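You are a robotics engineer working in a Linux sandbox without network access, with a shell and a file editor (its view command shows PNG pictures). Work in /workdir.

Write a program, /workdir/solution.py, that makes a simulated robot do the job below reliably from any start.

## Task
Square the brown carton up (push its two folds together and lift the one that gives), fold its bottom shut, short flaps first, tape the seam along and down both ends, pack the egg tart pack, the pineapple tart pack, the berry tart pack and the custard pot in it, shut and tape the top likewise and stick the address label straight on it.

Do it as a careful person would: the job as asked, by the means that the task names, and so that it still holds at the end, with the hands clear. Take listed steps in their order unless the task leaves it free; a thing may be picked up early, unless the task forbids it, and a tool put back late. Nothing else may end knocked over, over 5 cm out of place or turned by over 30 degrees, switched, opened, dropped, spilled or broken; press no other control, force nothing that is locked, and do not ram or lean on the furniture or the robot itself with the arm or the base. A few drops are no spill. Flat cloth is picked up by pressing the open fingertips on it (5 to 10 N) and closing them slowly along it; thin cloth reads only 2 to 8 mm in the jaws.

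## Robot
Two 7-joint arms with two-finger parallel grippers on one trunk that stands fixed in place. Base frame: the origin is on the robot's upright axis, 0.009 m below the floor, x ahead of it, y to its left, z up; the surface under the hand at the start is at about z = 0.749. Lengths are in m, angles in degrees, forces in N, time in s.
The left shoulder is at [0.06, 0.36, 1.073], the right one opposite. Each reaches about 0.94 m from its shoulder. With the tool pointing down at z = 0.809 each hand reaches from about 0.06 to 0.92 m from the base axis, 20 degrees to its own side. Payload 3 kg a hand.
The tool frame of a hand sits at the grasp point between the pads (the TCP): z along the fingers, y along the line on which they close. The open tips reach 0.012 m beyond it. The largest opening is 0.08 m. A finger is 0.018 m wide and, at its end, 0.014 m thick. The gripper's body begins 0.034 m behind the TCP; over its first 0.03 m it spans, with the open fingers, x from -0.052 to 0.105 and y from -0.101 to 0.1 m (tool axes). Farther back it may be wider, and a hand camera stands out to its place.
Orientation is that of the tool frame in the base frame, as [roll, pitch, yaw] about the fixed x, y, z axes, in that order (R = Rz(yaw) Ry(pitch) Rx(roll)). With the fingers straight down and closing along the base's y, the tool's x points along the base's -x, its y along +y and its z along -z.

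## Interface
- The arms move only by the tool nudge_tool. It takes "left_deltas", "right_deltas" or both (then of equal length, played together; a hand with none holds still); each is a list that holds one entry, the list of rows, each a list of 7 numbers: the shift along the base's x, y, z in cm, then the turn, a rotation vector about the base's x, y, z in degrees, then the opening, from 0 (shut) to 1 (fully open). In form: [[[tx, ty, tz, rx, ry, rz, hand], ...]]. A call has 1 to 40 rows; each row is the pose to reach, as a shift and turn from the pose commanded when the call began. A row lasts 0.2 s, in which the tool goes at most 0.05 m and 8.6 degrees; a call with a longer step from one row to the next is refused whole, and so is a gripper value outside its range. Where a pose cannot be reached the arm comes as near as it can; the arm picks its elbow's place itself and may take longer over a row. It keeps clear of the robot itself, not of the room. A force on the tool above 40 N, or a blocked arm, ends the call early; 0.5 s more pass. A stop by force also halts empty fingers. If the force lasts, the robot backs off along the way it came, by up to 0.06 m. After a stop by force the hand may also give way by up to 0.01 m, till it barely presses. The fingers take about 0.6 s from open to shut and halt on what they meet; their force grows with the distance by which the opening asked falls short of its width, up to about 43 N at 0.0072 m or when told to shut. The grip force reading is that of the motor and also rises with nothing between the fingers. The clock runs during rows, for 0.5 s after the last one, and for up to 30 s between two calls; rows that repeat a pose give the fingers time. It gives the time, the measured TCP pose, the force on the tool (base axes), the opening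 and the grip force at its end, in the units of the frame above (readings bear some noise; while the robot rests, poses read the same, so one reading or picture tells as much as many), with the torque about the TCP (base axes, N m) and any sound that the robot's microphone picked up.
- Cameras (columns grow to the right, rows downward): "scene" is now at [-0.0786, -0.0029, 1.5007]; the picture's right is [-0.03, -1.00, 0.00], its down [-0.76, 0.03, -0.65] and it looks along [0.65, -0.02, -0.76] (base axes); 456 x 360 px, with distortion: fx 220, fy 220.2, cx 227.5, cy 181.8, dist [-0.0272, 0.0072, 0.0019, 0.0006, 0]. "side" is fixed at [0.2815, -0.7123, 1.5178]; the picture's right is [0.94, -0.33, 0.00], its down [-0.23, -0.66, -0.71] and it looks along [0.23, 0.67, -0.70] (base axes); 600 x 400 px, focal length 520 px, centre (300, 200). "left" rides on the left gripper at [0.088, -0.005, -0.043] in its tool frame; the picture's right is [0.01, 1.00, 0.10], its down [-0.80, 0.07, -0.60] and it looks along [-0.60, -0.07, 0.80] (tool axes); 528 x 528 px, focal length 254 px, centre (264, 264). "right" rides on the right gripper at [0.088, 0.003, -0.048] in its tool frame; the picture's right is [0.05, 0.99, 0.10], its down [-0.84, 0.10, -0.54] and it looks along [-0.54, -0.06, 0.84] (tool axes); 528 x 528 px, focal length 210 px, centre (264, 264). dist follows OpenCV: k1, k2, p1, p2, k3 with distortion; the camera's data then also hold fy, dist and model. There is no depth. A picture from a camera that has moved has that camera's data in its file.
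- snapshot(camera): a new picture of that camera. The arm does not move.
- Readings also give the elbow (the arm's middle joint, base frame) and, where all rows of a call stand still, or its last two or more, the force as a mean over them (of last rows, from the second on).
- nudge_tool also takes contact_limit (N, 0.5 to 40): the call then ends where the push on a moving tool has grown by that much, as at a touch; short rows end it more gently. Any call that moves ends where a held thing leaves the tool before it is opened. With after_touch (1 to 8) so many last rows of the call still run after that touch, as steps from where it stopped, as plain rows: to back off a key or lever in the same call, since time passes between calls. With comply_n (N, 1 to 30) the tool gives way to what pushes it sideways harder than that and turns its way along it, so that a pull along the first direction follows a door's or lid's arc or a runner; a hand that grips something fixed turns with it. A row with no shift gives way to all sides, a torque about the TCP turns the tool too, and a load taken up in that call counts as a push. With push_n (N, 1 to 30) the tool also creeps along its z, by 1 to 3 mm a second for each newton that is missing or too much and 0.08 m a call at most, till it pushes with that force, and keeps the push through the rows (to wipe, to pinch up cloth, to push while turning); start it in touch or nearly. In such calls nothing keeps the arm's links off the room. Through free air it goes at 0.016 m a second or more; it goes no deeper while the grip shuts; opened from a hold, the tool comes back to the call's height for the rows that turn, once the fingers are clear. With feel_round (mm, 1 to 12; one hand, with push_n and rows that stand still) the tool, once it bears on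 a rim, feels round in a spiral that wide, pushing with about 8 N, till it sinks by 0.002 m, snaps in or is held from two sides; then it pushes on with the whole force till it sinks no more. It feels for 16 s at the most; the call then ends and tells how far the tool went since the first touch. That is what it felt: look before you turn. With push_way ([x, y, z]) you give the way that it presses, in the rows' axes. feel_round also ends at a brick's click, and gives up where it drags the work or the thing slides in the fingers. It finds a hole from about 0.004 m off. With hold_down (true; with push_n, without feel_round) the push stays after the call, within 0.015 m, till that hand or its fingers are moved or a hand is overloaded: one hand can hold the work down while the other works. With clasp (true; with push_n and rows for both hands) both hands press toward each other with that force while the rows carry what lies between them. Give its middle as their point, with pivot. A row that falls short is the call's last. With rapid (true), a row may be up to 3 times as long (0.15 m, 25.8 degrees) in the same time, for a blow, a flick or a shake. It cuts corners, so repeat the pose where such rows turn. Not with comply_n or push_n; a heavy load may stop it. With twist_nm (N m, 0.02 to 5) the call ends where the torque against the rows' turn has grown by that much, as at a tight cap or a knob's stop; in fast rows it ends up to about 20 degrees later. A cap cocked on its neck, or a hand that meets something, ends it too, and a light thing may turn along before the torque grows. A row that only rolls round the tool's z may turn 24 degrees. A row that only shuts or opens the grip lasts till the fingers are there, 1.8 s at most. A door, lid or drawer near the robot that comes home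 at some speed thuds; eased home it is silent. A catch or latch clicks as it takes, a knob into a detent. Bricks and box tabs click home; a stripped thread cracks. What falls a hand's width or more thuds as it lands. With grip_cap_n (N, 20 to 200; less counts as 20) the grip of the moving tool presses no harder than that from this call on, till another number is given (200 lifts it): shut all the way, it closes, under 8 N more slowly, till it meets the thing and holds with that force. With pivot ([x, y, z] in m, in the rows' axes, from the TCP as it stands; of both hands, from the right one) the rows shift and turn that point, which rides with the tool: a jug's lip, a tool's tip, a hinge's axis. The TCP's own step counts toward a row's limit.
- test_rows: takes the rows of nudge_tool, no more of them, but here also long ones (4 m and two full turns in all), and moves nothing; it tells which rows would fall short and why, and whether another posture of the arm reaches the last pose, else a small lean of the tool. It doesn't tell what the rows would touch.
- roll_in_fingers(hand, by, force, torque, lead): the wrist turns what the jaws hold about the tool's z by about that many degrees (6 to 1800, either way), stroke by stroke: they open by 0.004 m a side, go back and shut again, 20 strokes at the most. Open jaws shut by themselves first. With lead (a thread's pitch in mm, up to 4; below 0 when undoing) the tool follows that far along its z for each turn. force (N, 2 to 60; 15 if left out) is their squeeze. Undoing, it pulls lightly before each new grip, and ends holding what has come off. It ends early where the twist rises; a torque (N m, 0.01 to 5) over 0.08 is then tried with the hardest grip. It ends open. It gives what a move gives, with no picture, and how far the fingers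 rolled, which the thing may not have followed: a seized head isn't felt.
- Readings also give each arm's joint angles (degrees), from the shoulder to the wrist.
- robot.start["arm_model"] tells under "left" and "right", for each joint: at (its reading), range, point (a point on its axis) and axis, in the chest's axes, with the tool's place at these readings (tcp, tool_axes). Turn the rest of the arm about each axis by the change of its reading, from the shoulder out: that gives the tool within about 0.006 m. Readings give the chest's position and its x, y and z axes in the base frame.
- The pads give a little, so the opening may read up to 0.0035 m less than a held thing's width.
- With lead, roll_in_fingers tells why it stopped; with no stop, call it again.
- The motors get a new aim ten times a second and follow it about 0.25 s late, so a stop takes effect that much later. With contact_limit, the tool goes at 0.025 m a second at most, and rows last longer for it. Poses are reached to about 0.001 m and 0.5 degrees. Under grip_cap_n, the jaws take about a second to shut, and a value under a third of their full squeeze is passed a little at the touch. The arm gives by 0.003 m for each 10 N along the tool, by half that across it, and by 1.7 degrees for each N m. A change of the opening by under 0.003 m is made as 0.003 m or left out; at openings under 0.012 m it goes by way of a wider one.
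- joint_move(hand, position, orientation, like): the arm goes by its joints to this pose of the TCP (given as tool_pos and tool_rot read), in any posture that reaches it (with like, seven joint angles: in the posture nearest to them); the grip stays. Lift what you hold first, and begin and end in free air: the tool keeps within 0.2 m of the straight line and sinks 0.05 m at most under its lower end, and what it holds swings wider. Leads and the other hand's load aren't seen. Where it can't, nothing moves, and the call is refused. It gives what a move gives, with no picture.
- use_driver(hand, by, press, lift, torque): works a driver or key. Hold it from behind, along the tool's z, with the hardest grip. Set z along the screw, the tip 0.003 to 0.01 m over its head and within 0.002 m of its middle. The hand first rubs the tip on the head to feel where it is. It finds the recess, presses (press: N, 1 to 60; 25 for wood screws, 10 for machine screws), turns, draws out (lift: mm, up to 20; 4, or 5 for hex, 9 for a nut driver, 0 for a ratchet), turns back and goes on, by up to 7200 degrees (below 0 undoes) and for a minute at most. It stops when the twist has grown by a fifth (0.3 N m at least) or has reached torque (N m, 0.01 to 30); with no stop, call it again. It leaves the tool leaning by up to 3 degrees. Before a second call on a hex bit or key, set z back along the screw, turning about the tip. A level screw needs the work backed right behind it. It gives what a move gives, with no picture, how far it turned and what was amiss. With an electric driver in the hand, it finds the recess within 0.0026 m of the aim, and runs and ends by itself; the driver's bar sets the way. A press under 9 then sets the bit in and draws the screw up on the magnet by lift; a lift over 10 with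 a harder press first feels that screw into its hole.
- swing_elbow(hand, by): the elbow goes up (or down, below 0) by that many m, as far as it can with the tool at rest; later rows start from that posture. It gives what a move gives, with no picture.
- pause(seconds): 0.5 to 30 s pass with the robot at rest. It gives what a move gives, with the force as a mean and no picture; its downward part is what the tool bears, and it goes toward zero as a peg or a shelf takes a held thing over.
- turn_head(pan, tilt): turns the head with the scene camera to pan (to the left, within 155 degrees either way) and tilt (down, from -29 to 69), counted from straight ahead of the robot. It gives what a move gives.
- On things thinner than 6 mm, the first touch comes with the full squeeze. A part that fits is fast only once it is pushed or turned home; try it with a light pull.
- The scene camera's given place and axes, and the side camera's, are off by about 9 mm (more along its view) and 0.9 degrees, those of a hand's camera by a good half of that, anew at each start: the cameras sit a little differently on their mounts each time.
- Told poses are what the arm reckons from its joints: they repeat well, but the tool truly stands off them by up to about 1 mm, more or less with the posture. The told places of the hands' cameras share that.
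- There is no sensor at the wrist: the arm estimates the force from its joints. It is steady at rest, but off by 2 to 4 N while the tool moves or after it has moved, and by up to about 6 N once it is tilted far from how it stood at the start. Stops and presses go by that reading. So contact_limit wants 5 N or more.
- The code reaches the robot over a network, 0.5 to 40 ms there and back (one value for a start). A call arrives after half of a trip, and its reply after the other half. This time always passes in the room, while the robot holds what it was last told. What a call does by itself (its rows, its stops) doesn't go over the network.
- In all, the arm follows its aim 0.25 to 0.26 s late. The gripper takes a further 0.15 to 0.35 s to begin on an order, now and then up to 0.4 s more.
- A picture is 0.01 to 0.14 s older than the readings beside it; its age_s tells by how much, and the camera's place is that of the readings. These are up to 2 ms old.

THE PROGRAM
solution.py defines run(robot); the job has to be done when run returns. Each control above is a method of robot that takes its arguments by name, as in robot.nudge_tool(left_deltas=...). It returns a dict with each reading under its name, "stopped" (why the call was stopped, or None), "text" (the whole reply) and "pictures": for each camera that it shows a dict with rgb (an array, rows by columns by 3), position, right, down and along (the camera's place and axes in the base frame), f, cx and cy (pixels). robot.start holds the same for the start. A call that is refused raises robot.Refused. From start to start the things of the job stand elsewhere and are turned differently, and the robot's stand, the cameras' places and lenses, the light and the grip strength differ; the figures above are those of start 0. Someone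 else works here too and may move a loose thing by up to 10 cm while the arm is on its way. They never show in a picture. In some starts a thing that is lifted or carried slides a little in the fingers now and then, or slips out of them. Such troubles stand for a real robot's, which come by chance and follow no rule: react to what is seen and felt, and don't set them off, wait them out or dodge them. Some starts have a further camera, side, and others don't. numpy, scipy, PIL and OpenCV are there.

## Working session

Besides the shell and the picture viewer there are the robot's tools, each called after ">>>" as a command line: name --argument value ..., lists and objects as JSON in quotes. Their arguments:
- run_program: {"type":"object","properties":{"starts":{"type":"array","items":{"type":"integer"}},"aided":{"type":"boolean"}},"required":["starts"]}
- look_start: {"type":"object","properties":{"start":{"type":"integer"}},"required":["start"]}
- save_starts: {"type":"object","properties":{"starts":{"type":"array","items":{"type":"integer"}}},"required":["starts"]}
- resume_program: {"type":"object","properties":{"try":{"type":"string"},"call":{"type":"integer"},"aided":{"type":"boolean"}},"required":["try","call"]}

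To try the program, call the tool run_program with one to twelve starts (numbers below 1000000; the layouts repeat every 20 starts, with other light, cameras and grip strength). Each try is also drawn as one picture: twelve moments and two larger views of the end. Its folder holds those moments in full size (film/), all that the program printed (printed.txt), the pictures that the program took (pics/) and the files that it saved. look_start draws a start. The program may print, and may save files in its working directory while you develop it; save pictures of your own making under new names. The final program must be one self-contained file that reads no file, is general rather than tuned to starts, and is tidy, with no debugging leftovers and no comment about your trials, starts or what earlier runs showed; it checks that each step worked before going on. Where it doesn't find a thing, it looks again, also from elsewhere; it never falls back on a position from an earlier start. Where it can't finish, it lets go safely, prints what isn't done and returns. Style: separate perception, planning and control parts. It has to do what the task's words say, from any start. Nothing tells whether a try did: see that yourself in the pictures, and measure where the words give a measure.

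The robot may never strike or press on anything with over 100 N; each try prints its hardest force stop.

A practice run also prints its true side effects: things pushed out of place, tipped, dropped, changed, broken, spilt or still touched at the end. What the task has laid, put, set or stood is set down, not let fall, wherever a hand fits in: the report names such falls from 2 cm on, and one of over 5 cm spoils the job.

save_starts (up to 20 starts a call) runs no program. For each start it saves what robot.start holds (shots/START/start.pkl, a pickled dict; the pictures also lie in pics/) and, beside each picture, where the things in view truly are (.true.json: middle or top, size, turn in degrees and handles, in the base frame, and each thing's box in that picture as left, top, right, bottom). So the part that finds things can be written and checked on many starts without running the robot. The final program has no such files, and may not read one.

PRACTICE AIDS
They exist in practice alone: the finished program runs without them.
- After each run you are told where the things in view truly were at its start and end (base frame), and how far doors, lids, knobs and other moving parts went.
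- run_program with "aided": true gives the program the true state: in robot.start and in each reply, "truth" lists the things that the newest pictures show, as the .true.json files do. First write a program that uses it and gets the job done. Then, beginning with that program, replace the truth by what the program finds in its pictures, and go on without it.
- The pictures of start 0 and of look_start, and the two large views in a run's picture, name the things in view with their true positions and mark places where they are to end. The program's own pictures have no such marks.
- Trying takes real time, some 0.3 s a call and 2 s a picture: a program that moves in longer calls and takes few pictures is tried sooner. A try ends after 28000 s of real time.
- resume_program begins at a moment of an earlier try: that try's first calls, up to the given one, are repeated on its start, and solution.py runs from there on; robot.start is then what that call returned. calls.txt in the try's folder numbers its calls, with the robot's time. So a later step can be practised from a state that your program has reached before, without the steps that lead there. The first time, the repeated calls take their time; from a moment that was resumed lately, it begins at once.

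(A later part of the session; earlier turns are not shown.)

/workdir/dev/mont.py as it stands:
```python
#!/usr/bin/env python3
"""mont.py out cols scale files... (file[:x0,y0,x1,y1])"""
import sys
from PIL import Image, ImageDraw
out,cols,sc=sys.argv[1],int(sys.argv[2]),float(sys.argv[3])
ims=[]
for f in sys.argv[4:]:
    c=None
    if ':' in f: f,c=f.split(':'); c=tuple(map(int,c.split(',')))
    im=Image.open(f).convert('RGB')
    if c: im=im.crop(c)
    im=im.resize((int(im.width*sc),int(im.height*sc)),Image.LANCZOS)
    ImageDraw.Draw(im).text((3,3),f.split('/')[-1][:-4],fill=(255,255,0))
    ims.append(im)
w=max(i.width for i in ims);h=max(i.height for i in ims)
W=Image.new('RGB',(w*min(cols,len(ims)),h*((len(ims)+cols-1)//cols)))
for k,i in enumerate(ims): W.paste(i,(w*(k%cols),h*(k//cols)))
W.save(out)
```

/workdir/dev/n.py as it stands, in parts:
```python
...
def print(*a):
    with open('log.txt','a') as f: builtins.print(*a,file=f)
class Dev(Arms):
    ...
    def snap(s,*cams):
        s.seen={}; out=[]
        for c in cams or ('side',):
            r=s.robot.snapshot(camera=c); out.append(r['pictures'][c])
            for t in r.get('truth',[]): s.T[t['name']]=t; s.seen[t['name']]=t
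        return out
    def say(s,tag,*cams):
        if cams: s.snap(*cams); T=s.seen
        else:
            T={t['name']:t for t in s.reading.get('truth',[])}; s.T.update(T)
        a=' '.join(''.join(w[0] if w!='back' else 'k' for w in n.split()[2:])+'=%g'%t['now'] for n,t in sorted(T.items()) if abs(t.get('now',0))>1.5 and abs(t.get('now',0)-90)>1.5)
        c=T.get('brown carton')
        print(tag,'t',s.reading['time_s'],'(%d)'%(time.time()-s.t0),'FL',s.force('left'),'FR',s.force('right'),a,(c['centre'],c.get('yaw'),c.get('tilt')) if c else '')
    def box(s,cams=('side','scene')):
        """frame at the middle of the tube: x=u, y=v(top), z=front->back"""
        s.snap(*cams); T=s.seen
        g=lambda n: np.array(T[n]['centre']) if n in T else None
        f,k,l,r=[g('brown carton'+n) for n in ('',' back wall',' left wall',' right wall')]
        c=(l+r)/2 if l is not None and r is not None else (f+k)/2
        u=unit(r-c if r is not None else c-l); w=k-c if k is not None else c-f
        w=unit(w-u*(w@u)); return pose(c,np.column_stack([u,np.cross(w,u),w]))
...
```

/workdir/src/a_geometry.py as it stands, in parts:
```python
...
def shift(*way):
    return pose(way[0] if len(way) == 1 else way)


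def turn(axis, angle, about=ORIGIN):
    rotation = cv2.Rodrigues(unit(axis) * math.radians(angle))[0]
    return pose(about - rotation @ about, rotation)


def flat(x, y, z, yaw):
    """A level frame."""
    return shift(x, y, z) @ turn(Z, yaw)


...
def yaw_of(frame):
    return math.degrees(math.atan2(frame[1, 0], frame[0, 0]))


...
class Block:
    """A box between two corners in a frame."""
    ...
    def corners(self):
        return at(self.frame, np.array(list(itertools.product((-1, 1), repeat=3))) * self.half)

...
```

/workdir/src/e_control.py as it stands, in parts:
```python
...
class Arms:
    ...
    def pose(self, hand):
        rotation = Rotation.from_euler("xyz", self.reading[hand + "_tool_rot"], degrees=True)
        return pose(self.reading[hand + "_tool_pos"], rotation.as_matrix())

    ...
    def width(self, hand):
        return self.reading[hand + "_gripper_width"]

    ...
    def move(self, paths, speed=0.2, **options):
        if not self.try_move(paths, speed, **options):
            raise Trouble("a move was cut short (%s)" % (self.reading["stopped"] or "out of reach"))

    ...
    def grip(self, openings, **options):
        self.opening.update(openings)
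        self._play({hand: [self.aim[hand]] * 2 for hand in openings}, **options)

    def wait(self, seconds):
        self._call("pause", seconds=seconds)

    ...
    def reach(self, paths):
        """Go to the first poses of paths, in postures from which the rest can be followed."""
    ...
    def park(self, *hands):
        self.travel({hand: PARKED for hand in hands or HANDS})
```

```bash
cd /workdir && dev/show | sed "s/'//g"; d=$(dev/last); rm -f v/a.png; python3 dev/mont.py v/a.png 5 .8 $(for f in $(ls $d/pics/*side.png); do echo $f:130,50,470,370; done)
```

```text
 plan 0.16 {l: [87, -1, -52, 136, 1, 42, -32], r: [17, 9, -4, 122, 5, 49, -104]} 0.0s
pre t 297.5 (10) FL [-2.9 1.1 3.9] FR [ 0.8 -1.5 -0.4] ([0.465, -0.111, 0.873], -66.0, 90)
-0.006 15.249748301893822
rolled t 301.8 (20) FL [-7.4 12.3 0.1] FR [ 7.8 -14. -1.4] ([0.461, -0.101, 0.9], -60.0, 90)
down t 303.1 (24) FL [-7.4 14. 5.4] FR [ 7.6 -12.9 2.5] ([0.461, -0.101, 0.873], -60.0, 90)
free t 304.9 (26) FL [-0.6 1. 0.7] FR [ 2.9 -2.1 0.9] ([0.461, -0.1, 0.873], -60.0, 90)
[[ 0.5054 -0.8629 0. ]
 [ 0.5315 -0.059 0.873 ]]
 plan 0.50 {l: [116, -33, -95, 160, 148, 53, -65], r: [-5, 37, -1, 104, 62, 105, -11]} 0.1s
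pre t 319.1 (41) FL [-1.9 -4.3 2.9] FR [ 2.2 -1.9 4.8] ([0.461, -0.1, 0.873], -60.0, 90)
-0.006 12.772689603142599
rolled t 326.2 (58) FL [-7.5 7.3 0.5] FR [ 8.6 -17.1 1.8] ([0.565, -0.041, 0.925], -60.0, 180)
down t 327.4 (61) FL [-6.2 11.6 9.1] FR [ 7.9 -16.9 8.8] ([0.565, -0.041, 0.907], -60.0, 180)
free t 329.1 (63) FL [ 1.6 -4.1 3. ] FR [ 2.3 -4.6 3.3] ([0.564, -0.041, 0.907], -60.0, 180)
[[ 0.5006 -0.8657 0. ]
 [ 0.565 -0.0415 0.825 ]]
 plan 0.33 {r: [5, 18, -13, 150, 99, 92, -77]} 0.0s
pinch t 347.4 (82) FL [-1. 1.6 2.9] FR [ 2.9 -3.9 3.8] ([0.569, -0.02, 0.907], -60.0, 180)
0.0034
3 t 349.1 (87) FL [-1.1 3.1 2.7] FR [-0.4 -1. 6. ] ftf=-5.6 ([0.603, -0.001, 0.914], -60.0, 158)
6 t 350.9 (91) FL [0.3 2.6 1.8] FR [ 0.2 -1.5 15.4] ftf=10.5 ([0.645, 0.024, 0.902], -60.0, 141)
 ! {stopped: stopped in row 4 (right hand): the force on the tool passed its limit at 46 N (the readings are from after the stop); the commanded pose is now the measur
238 352.2 s nudge_tool
```

View /workdir/v/a.png

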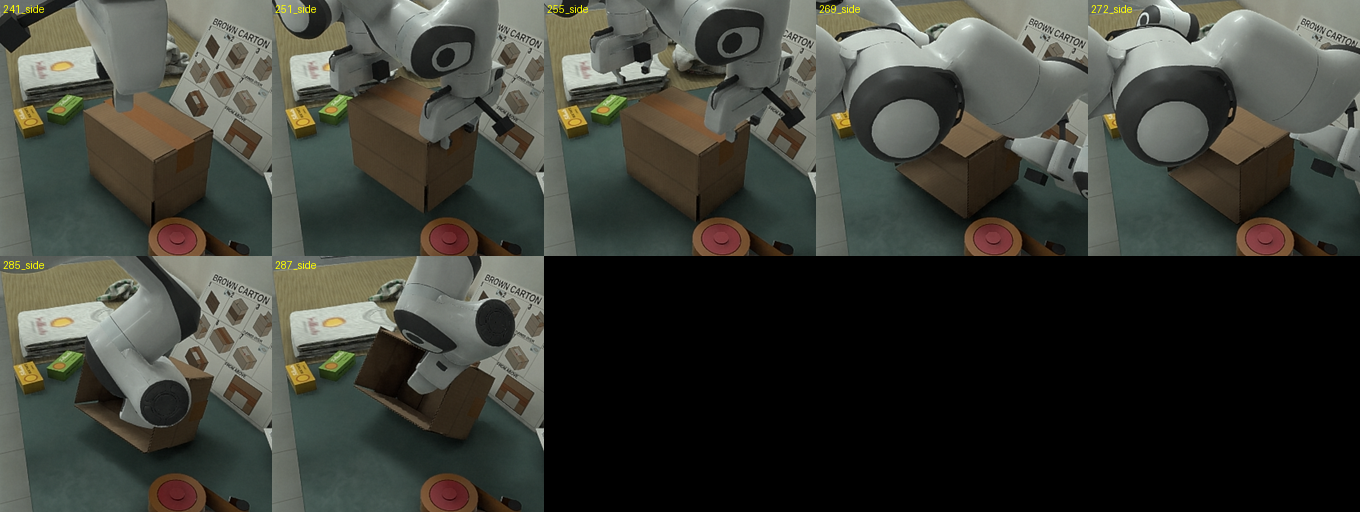

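```bash
cd /workdir
grep -n '329\.' runs/051_start4/calls.txt; cat > solution.py <<'E'
import sys; sys.path.insert(0,'/workdir/dev')
from n import *
tip=lambda p,z,x: aim(np.array(p,float),z,x)@shift(0,0,-TIP)
def run(robot):
    try: go(Dev(robot))
    except Trouble as e: print('!!',e)
def go(b):
    C=flat(.53,-.06,b.zt,-60); b.snap('side','scene')
    b.extra=[Block(C,(-.124,-.092,0),(.124,.092,.167))]; b.park('left')
    P=tip((.075,-.092+.018,.165),Y-X,-Y)
    def N(t):
        R=turn(X,-90*t,np.array([0,0,.0835])); low=at(R,Block(pose(),(-.1,-.092,0),(.1,.092,.167)).corners())[:,2].min(); return shift(0,-.025*t,.001*t-low)@R
    b.grip({'right':.03}); path=[C@N(t)@P for t in np.linspace(0,1,10)]
    b.reach({'right':[C@P@shift(0,0,-.08)]+path}); b.move({'right':path[0]},.06); b.grip({'right':0}); b.say('pinch'); print(b.width('right'))
    for k in (3,6,9): b.move({'right':path[k-2:k+1]},.1,turning=25); b.say(k)
    b.grip({'right':.02}); b.move({'right':path[-1]@shift(0,0,-.08)}); B=b.box(); print(B[:3].T[[0,3]])
    C=flat(*B[:2,3],b.zt,yaw_of(B)) if B[0,3] else C; b.extra=[Block(C,(-.124,-.084,0),(.124,.084,.184))]
    SW=dict(left=1,right=-1)
    H=lambda s,l,z: C@tip((0,s*l,z),-Z*cos(15)-s*Y*sin(15),s*Y)@shift(-.009,0,0)
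    way=[(.065,.25),(.065,.162)]+[(.0815+.055*sin(t)-.002*cos(t),.104+.055*cos(t)+.002*sin(t)) for t in range(0,91,15)]
    b.grip({h:.06 for h in HANDS})
    b.reach({h:[H(s,*p) for p in way] for h,s in SW.items()}); b.move({h:[H(s,*p) for p in way[1:]] for h,s in SW.items()},.06); b.say('splayed','side')
    b.wait(6); b.say('held')
    b.move({h:[H(s,*p) for p in way[:-5:-1]+[(.11,.25)]] for h,s in SW.items()},.08); b.say('free')
    b.extra=[Block(C,(-.124,-.15,0),(.124,.15,.184))]; b.park(); b.say('parked','side','scene')
    for n,t in b.T.items():
        if 'pack' in n or 'pot' in n: print(n,t['centre'],t['size'],t['yaw'])
E
dev/dry
```

```text
222:222 329.1 s nudge_tool
223:223 329.2 s snapshot
224:224 329.2 s snapshot
   plan 0.26 {r: [-70, 32, 54, 147, 79, 66, -74]} 0.0s
   plan 0.22 {l: [-10, 37, 54, 92, -16, 70, -104], r: [32, -9, 1, 144, -1, 30, 4]} 0.0s
```

>>> resume_program --try "051_start4" --call 224 --aided true

```text
start 4: the program ran to its end; ended at 386 s after 30 calls; force stops 0; side effects: none; picture: runs/052_start4/film.png
truly, at the start (base frame, m): brown carton middle [0.45, 0.073, 0.744], turned -92.0 degrees; egg tart pack middle [0.281, 0.254, 0.759], turned 102.0 degrees; brown carton inside top [0.405, 0.074, 0.825], turned -92.0 degrees; pineapple tart pack middle [0.394, 0.292, 0.759], turned 51.0 degrees; berry tart pack middle [0.653, 0.063, 0.759], turned -141.0 degrees; custard pot middle [0.586, 0.25, 0.77], turned -138.0 degrees; address label middle [0.822, -0.248, 0.817], turned -107.0 degrees; brown carton back wall middle [0.445, -0.087, 0.753], turned to 178.0 degrees (shut 90.0, open 0.0); brown carton back top flap middle [0.536, -0.09, 0.753], turned to 0.0 degrees (shut 90.0, open 0.0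); brown carton right wall middle [0.443, -0.127, 0.746], turned to 2.0 degrees (shut 90.0, open 0.0); brown carton back bottom flap middle [0.353, -0.084, 0.753], turned to 0.0 degrees (shut 90.0, open 0.0); brown carton right bottom flap middle [0.356, -0.124, 0.746], turned to -0.0 degrees (shut 90.0, open 0.0); brown carton front top flap middle [0.541, 0.07, 0.744], turned to 0.0 degrees (shut 90.0, open 0.0); brown carton left top flap middle [0.539, 0.11, 0.75], turned to 0.0 degrees (shut 90.0, open 0.0); brown carton left wall middle [0.451, 0.113, 0.75], turned to 2.0 degrees (shut 90.0, open 0.0); folded white t-shirt middle [0.446, 0.533, 0.791], turned -87.0 degrees
truly, at the end (base frame, m): brown carton middle [0.58, -0.032, 0.794], turned -60.0 degrees; egg tart pack middle [0.281, 0.254, 0.759], turned 102.0 degrees; brown carton inside top [0.509, -0.073, 0.75], turned -60.0 degrees; pineapple tart pack middle [0.394, 0.292, 0.759], turned 51.0 degrees; berry tart pack middle [0.653, 0.063, 0.759], turned -141.0 degrees; custard pot middle [0.586, 0.25, 0.77], turned -138.0 degrees; address label middle [0.822, -0.248, 0.817], turned -107.0 degrees; brown carton right top flap middle [0.57, -0.179, 0.882], turned to -0.0 degrees (shut 90.0, open 0.0); folded white t-shirt middle [0.446, 0.533, 0.791], turned -87.0 degrees; brown carton back top flap middle [0.411, -0.131, 0.871], turned to -50.5 degrees (shut 90.0, open 0.0)
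truly, parts that move: brown carton back wall turns from 90 (shut) to 0 (open) degrees: 178 at the start, 90.4 to 178 on the way, 90.4 at the end; brown carton back top flap turns from 90 (shut) to 0 (open) degrees: 0 at the start, -87.4 to 1 on the way, -50.5 at the end; brown carton right wall turns from 90 (shut) to 0 (open) degrees: 2 at the start, 2 to 89.6 on the way, 89.6 at the end; brown carton back bottom flap turns from 90 (shut) to 0 (open) degrees: 0 at the start, 0 to 90.3 on the way, 90.2 at the end; brown carton right bottom flap turns from 90 (shut) to 0 (open) degrees: -0 at the start, -0 to 90.9 on the way, 90 at the end; brown carton front top flap turns from 90 (shut) to 0 (open) degrees: 0 at the start, -86 to 0.5 on the way, -49.7 at the end; brown carton left top flap turns from 90 (shut) to 0 (open) degrees: 0 at the start, 0 to 0 on the way, 0 at the end; brown carton left wall turns from 90 (shut) to 0 (open) degrees: 2 at the start, 2 to 89.6 on the way, 89.6 at the end
```

```bash
cd /workdir && dev/show | sed "s/'//g"; d=$(dev/last); rm -f v/a.png; python3 dev/mont.py v/a.png 5 .8 $(for f in $(ls $d/pics/*side.png); do echo $f:130,50,470,370; done) $(ls $d/pics/*scene.png | tail -1):60,20,400,340
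```

```text
 plan 0.26 {r: [56, 48, -66, 149, 115, 129, -68]} 0.0s
pinch t 346.3 (15) FL [ 1.1 -1. 2.6] FR [ 2.2 -2.6 3.4] ([0.564, -0.041, 0.907], -60.0, 180)
0.0034
3 t 348.1 (18) FL [ 0.3 -0.3 2.1] FR [ 2.3 -1.4 3.3] ([0.589, -0.028, 0.912], -60.0, 151)
6 t 350.0 (22) FL [-1.6 1.9 1.3] FR [ 0.6 -1.8 2.4] ([0.595, -0.023, 0.871], -60.0, 121)
9 t 351.9 (26) FL [-2.3 0.6 1.7] FR [ 2.3 -0.8 1.7] ([0.58, -0.033, 0.795], -60.0, 90)
[[ 0.5036 -0.8639 0. ]
 [ 0.5095 -0.0735 0.794 ]]
 plan 0.25 {l: [-7, 33, 51, 96, -12, 68, -104], r: [109, -48, -74, 143, -64, 55, 46]} 0.1s
splayed t 369.7 (44) FL [-3.7 0.9 7.3] FR [ 3.6 -1.7 6.3] ktf=-87.1 ftf=-85.9 ([0.58, -0.033, 0.794], -60.0, 90)
held t 376.2 (53) FL [-2.9 0.4 6.8] FR [ 3.9 -1.4 5.4] ktf=-87.4 ftf=-86 ([0.58, -0.033, 0.794], -60.0, 90)
free t 379.0 (56) FL [-0.2 -1.2 1.6] FR [ 1.3 -1.3 -0.2] ktf=-50.5 ftf=-49.7 ([0.58, -0.032, 0.794], -60.0, 90)
parked t 385.7 (63) FL [-2.6 0.1 2.7] FR [ 1.3 -0.6 1. ] ktf=-50.5 ([0.58, -0.032, 0.794], -60.0, 90)
egg tart pack [0.281, 0.254, 0.759] [0.115, 0.059, 0.035] 102.0
pineapple tart pack [0.394, 0.292, 0.759] [0.115, 0.059, 0.035] 51.0
berry tart pack [0.653, 0.063, 0.759] [0.115, 0.059, 0.035] -141.0
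custard pot [0.586, 0.25, 0.77] [0.056, 0.056, 0.056] -138.0
254 385.8 s snapshot
```

View /workdir/v/a.png

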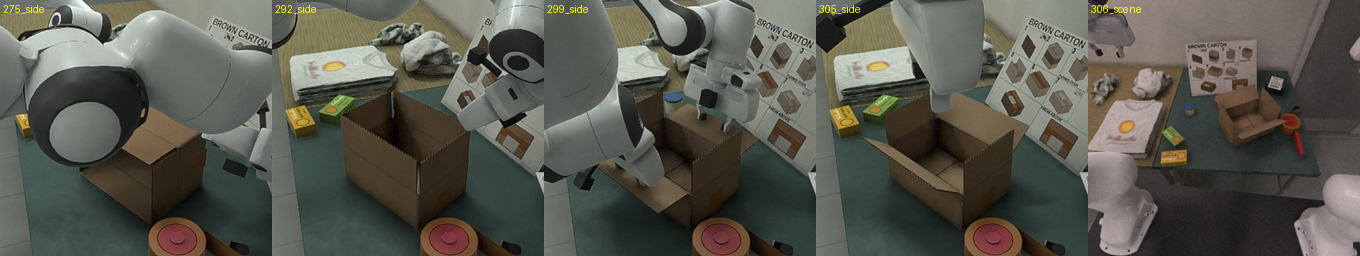

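```bash
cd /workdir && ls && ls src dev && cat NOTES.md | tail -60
```

```text
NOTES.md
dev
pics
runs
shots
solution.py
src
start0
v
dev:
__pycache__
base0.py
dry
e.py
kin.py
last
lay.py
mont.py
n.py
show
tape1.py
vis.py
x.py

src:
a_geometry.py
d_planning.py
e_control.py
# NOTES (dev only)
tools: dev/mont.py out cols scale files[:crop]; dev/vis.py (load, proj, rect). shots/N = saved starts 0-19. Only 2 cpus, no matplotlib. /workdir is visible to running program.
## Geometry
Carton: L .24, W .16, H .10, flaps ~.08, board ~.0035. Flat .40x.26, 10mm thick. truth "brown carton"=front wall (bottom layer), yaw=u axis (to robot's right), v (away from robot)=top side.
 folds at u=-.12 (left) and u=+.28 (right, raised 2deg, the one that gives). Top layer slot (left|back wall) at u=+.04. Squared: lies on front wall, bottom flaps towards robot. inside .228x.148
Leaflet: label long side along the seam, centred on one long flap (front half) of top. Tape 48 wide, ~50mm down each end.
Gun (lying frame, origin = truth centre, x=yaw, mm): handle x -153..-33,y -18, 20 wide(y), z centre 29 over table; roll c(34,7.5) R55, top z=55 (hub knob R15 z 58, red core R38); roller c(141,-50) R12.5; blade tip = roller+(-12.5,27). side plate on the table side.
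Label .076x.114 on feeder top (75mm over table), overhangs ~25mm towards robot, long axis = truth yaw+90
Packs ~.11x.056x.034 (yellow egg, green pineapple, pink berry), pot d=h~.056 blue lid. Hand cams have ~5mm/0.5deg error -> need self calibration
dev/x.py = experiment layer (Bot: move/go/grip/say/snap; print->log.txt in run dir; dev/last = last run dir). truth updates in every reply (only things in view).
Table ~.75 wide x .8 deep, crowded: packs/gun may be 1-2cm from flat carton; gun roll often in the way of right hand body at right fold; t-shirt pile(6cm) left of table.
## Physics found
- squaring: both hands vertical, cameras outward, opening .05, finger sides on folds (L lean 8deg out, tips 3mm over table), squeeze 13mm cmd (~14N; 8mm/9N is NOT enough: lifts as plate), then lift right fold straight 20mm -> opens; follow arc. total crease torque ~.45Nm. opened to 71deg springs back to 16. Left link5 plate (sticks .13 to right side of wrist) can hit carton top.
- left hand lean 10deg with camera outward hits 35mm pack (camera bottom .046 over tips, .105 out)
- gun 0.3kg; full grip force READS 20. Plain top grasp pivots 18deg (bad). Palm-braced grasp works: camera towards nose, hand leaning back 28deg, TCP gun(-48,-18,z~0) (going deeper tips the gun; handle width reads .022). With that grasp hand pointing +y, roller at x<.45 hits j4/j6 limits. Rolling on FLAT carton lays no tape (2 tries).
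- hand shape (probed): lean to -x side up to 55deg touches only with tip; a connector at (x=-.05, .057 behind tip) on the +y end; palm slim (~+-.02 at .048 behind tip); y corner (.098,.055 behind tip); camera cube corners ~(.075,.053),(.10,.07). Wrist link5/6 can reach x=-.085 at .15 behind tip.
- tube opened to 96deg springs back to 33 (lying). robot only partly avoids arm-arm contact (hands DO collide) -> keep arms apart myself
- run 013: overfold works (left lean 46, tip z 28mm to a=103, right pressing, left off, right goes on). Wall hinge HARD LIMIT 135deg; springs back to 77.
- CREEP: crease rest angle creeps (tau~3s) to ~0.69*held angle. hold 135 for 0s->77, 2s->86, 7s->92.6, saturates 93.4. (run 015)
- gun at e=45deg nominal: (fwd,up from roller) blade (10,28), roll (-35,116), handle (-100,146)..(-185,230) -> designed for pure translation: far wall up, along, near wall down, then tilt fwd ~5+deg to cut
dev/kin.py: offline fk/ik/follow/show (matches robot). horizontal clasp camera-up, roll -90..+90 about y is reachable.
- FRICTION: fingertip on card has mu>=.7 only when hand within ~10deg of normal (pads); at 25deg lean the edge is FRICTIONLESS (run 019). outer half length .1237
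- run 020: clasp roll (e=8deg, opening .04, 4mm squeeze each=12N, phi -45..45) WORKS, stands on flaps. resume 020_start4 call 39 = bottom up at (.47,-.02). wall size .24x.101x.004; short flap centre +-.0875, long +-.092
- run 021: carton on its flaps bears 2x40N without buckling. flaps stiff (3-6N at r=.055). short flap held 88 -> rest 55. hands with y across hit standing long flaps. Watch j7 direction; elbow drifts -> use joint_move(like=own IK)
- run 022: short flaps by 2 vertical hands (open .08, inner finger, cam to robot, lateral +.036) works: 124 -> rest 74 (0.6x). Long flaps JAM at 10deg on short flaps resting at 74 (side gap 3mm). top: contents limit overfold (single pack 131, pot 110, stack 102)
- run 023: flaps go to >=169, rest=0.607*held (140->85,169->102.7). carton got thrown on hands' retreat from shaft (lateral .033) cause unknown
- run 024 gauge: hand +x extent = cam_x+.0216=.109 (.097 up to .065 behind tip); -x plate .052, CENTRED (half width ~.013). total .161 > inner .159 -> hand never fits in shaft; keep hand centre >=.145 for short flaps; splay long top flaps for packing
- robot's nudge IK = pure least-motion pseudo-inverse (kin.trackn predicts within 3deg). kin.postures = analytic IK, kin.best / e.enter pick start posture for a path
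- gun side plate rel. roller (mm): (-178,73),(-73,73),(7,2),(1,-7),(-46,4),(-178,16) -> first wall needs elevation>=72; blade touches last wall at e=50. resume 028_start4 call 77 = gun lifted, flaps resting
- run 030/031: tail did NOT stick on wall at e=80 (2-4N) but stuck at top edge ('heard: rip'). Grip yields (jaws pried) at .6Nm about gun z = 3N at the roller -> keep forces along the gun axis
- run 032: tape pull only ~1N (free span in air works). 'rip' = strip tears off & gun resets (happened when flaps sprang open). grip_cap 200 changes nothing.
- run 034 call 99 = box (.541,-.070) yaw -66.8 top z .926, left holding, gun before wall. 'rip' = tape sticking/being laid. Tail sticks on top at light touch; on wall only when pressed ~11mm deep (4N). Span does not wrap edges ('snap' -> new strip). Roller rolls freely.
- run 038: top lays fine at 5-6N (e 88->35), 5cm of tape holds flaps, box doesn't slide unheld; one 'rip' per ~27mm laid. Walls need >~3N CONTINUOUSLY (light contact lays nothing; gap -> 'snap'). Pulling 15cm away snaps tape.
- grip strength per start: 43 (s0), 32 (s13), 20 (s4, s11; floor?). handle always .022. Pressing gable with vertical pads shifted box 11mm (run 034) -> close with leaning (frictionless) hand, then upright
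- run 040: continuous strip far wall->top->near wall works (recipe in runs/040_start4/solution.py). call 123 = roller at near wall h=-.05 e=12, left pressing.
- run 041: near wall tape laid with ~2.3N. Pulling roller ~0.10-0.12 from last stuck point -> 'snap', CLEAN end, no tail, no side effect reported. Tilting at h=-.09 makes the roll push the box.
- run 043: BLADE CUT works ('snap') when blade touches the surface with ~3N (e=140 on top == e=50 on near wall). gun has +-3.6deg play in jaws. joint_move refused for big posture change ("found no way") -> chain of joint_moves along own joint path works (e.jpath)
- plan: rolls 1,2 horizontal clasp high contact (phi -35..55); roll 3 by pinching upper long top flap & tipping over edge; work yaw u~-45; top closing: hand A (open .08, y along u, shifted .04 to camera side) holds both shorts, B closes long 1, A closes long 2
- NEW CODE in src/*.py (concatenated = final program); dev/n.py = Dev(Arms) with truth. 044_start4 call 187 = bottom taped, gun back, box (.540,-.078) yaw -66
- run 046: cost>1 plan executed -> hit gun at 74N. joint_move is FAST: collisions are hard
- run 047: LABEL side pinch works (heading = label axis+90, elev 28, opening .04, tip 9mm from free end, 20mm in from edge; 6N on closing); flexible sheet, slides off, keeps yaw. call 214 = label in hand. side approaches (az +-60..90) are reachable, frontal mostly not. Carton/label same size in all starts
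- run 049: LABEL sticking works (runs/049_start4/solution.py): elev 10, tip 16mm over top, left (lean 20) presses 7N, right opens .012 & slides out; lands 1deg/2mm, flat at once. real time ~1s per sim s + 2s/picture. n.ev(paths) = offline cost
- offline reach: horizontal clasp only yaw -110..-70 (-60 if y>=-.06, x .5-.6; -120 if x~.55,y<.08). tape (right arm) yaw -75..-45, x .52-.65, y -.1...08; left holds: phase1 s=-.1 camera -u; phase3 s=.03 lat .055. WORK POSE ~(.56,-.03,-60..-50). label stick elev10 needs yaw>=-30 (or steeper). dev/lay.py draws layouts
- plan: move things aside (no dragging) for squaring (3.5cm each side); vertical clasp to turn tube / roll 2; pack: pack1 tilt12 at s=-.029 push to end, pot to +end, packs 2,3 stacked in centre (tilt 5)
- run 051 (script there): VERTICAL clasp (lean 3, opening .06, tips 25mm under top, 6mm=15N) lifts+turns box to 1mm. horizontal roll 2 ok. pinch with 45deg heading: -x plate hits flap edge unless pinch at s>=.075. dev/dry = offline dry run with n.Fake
```

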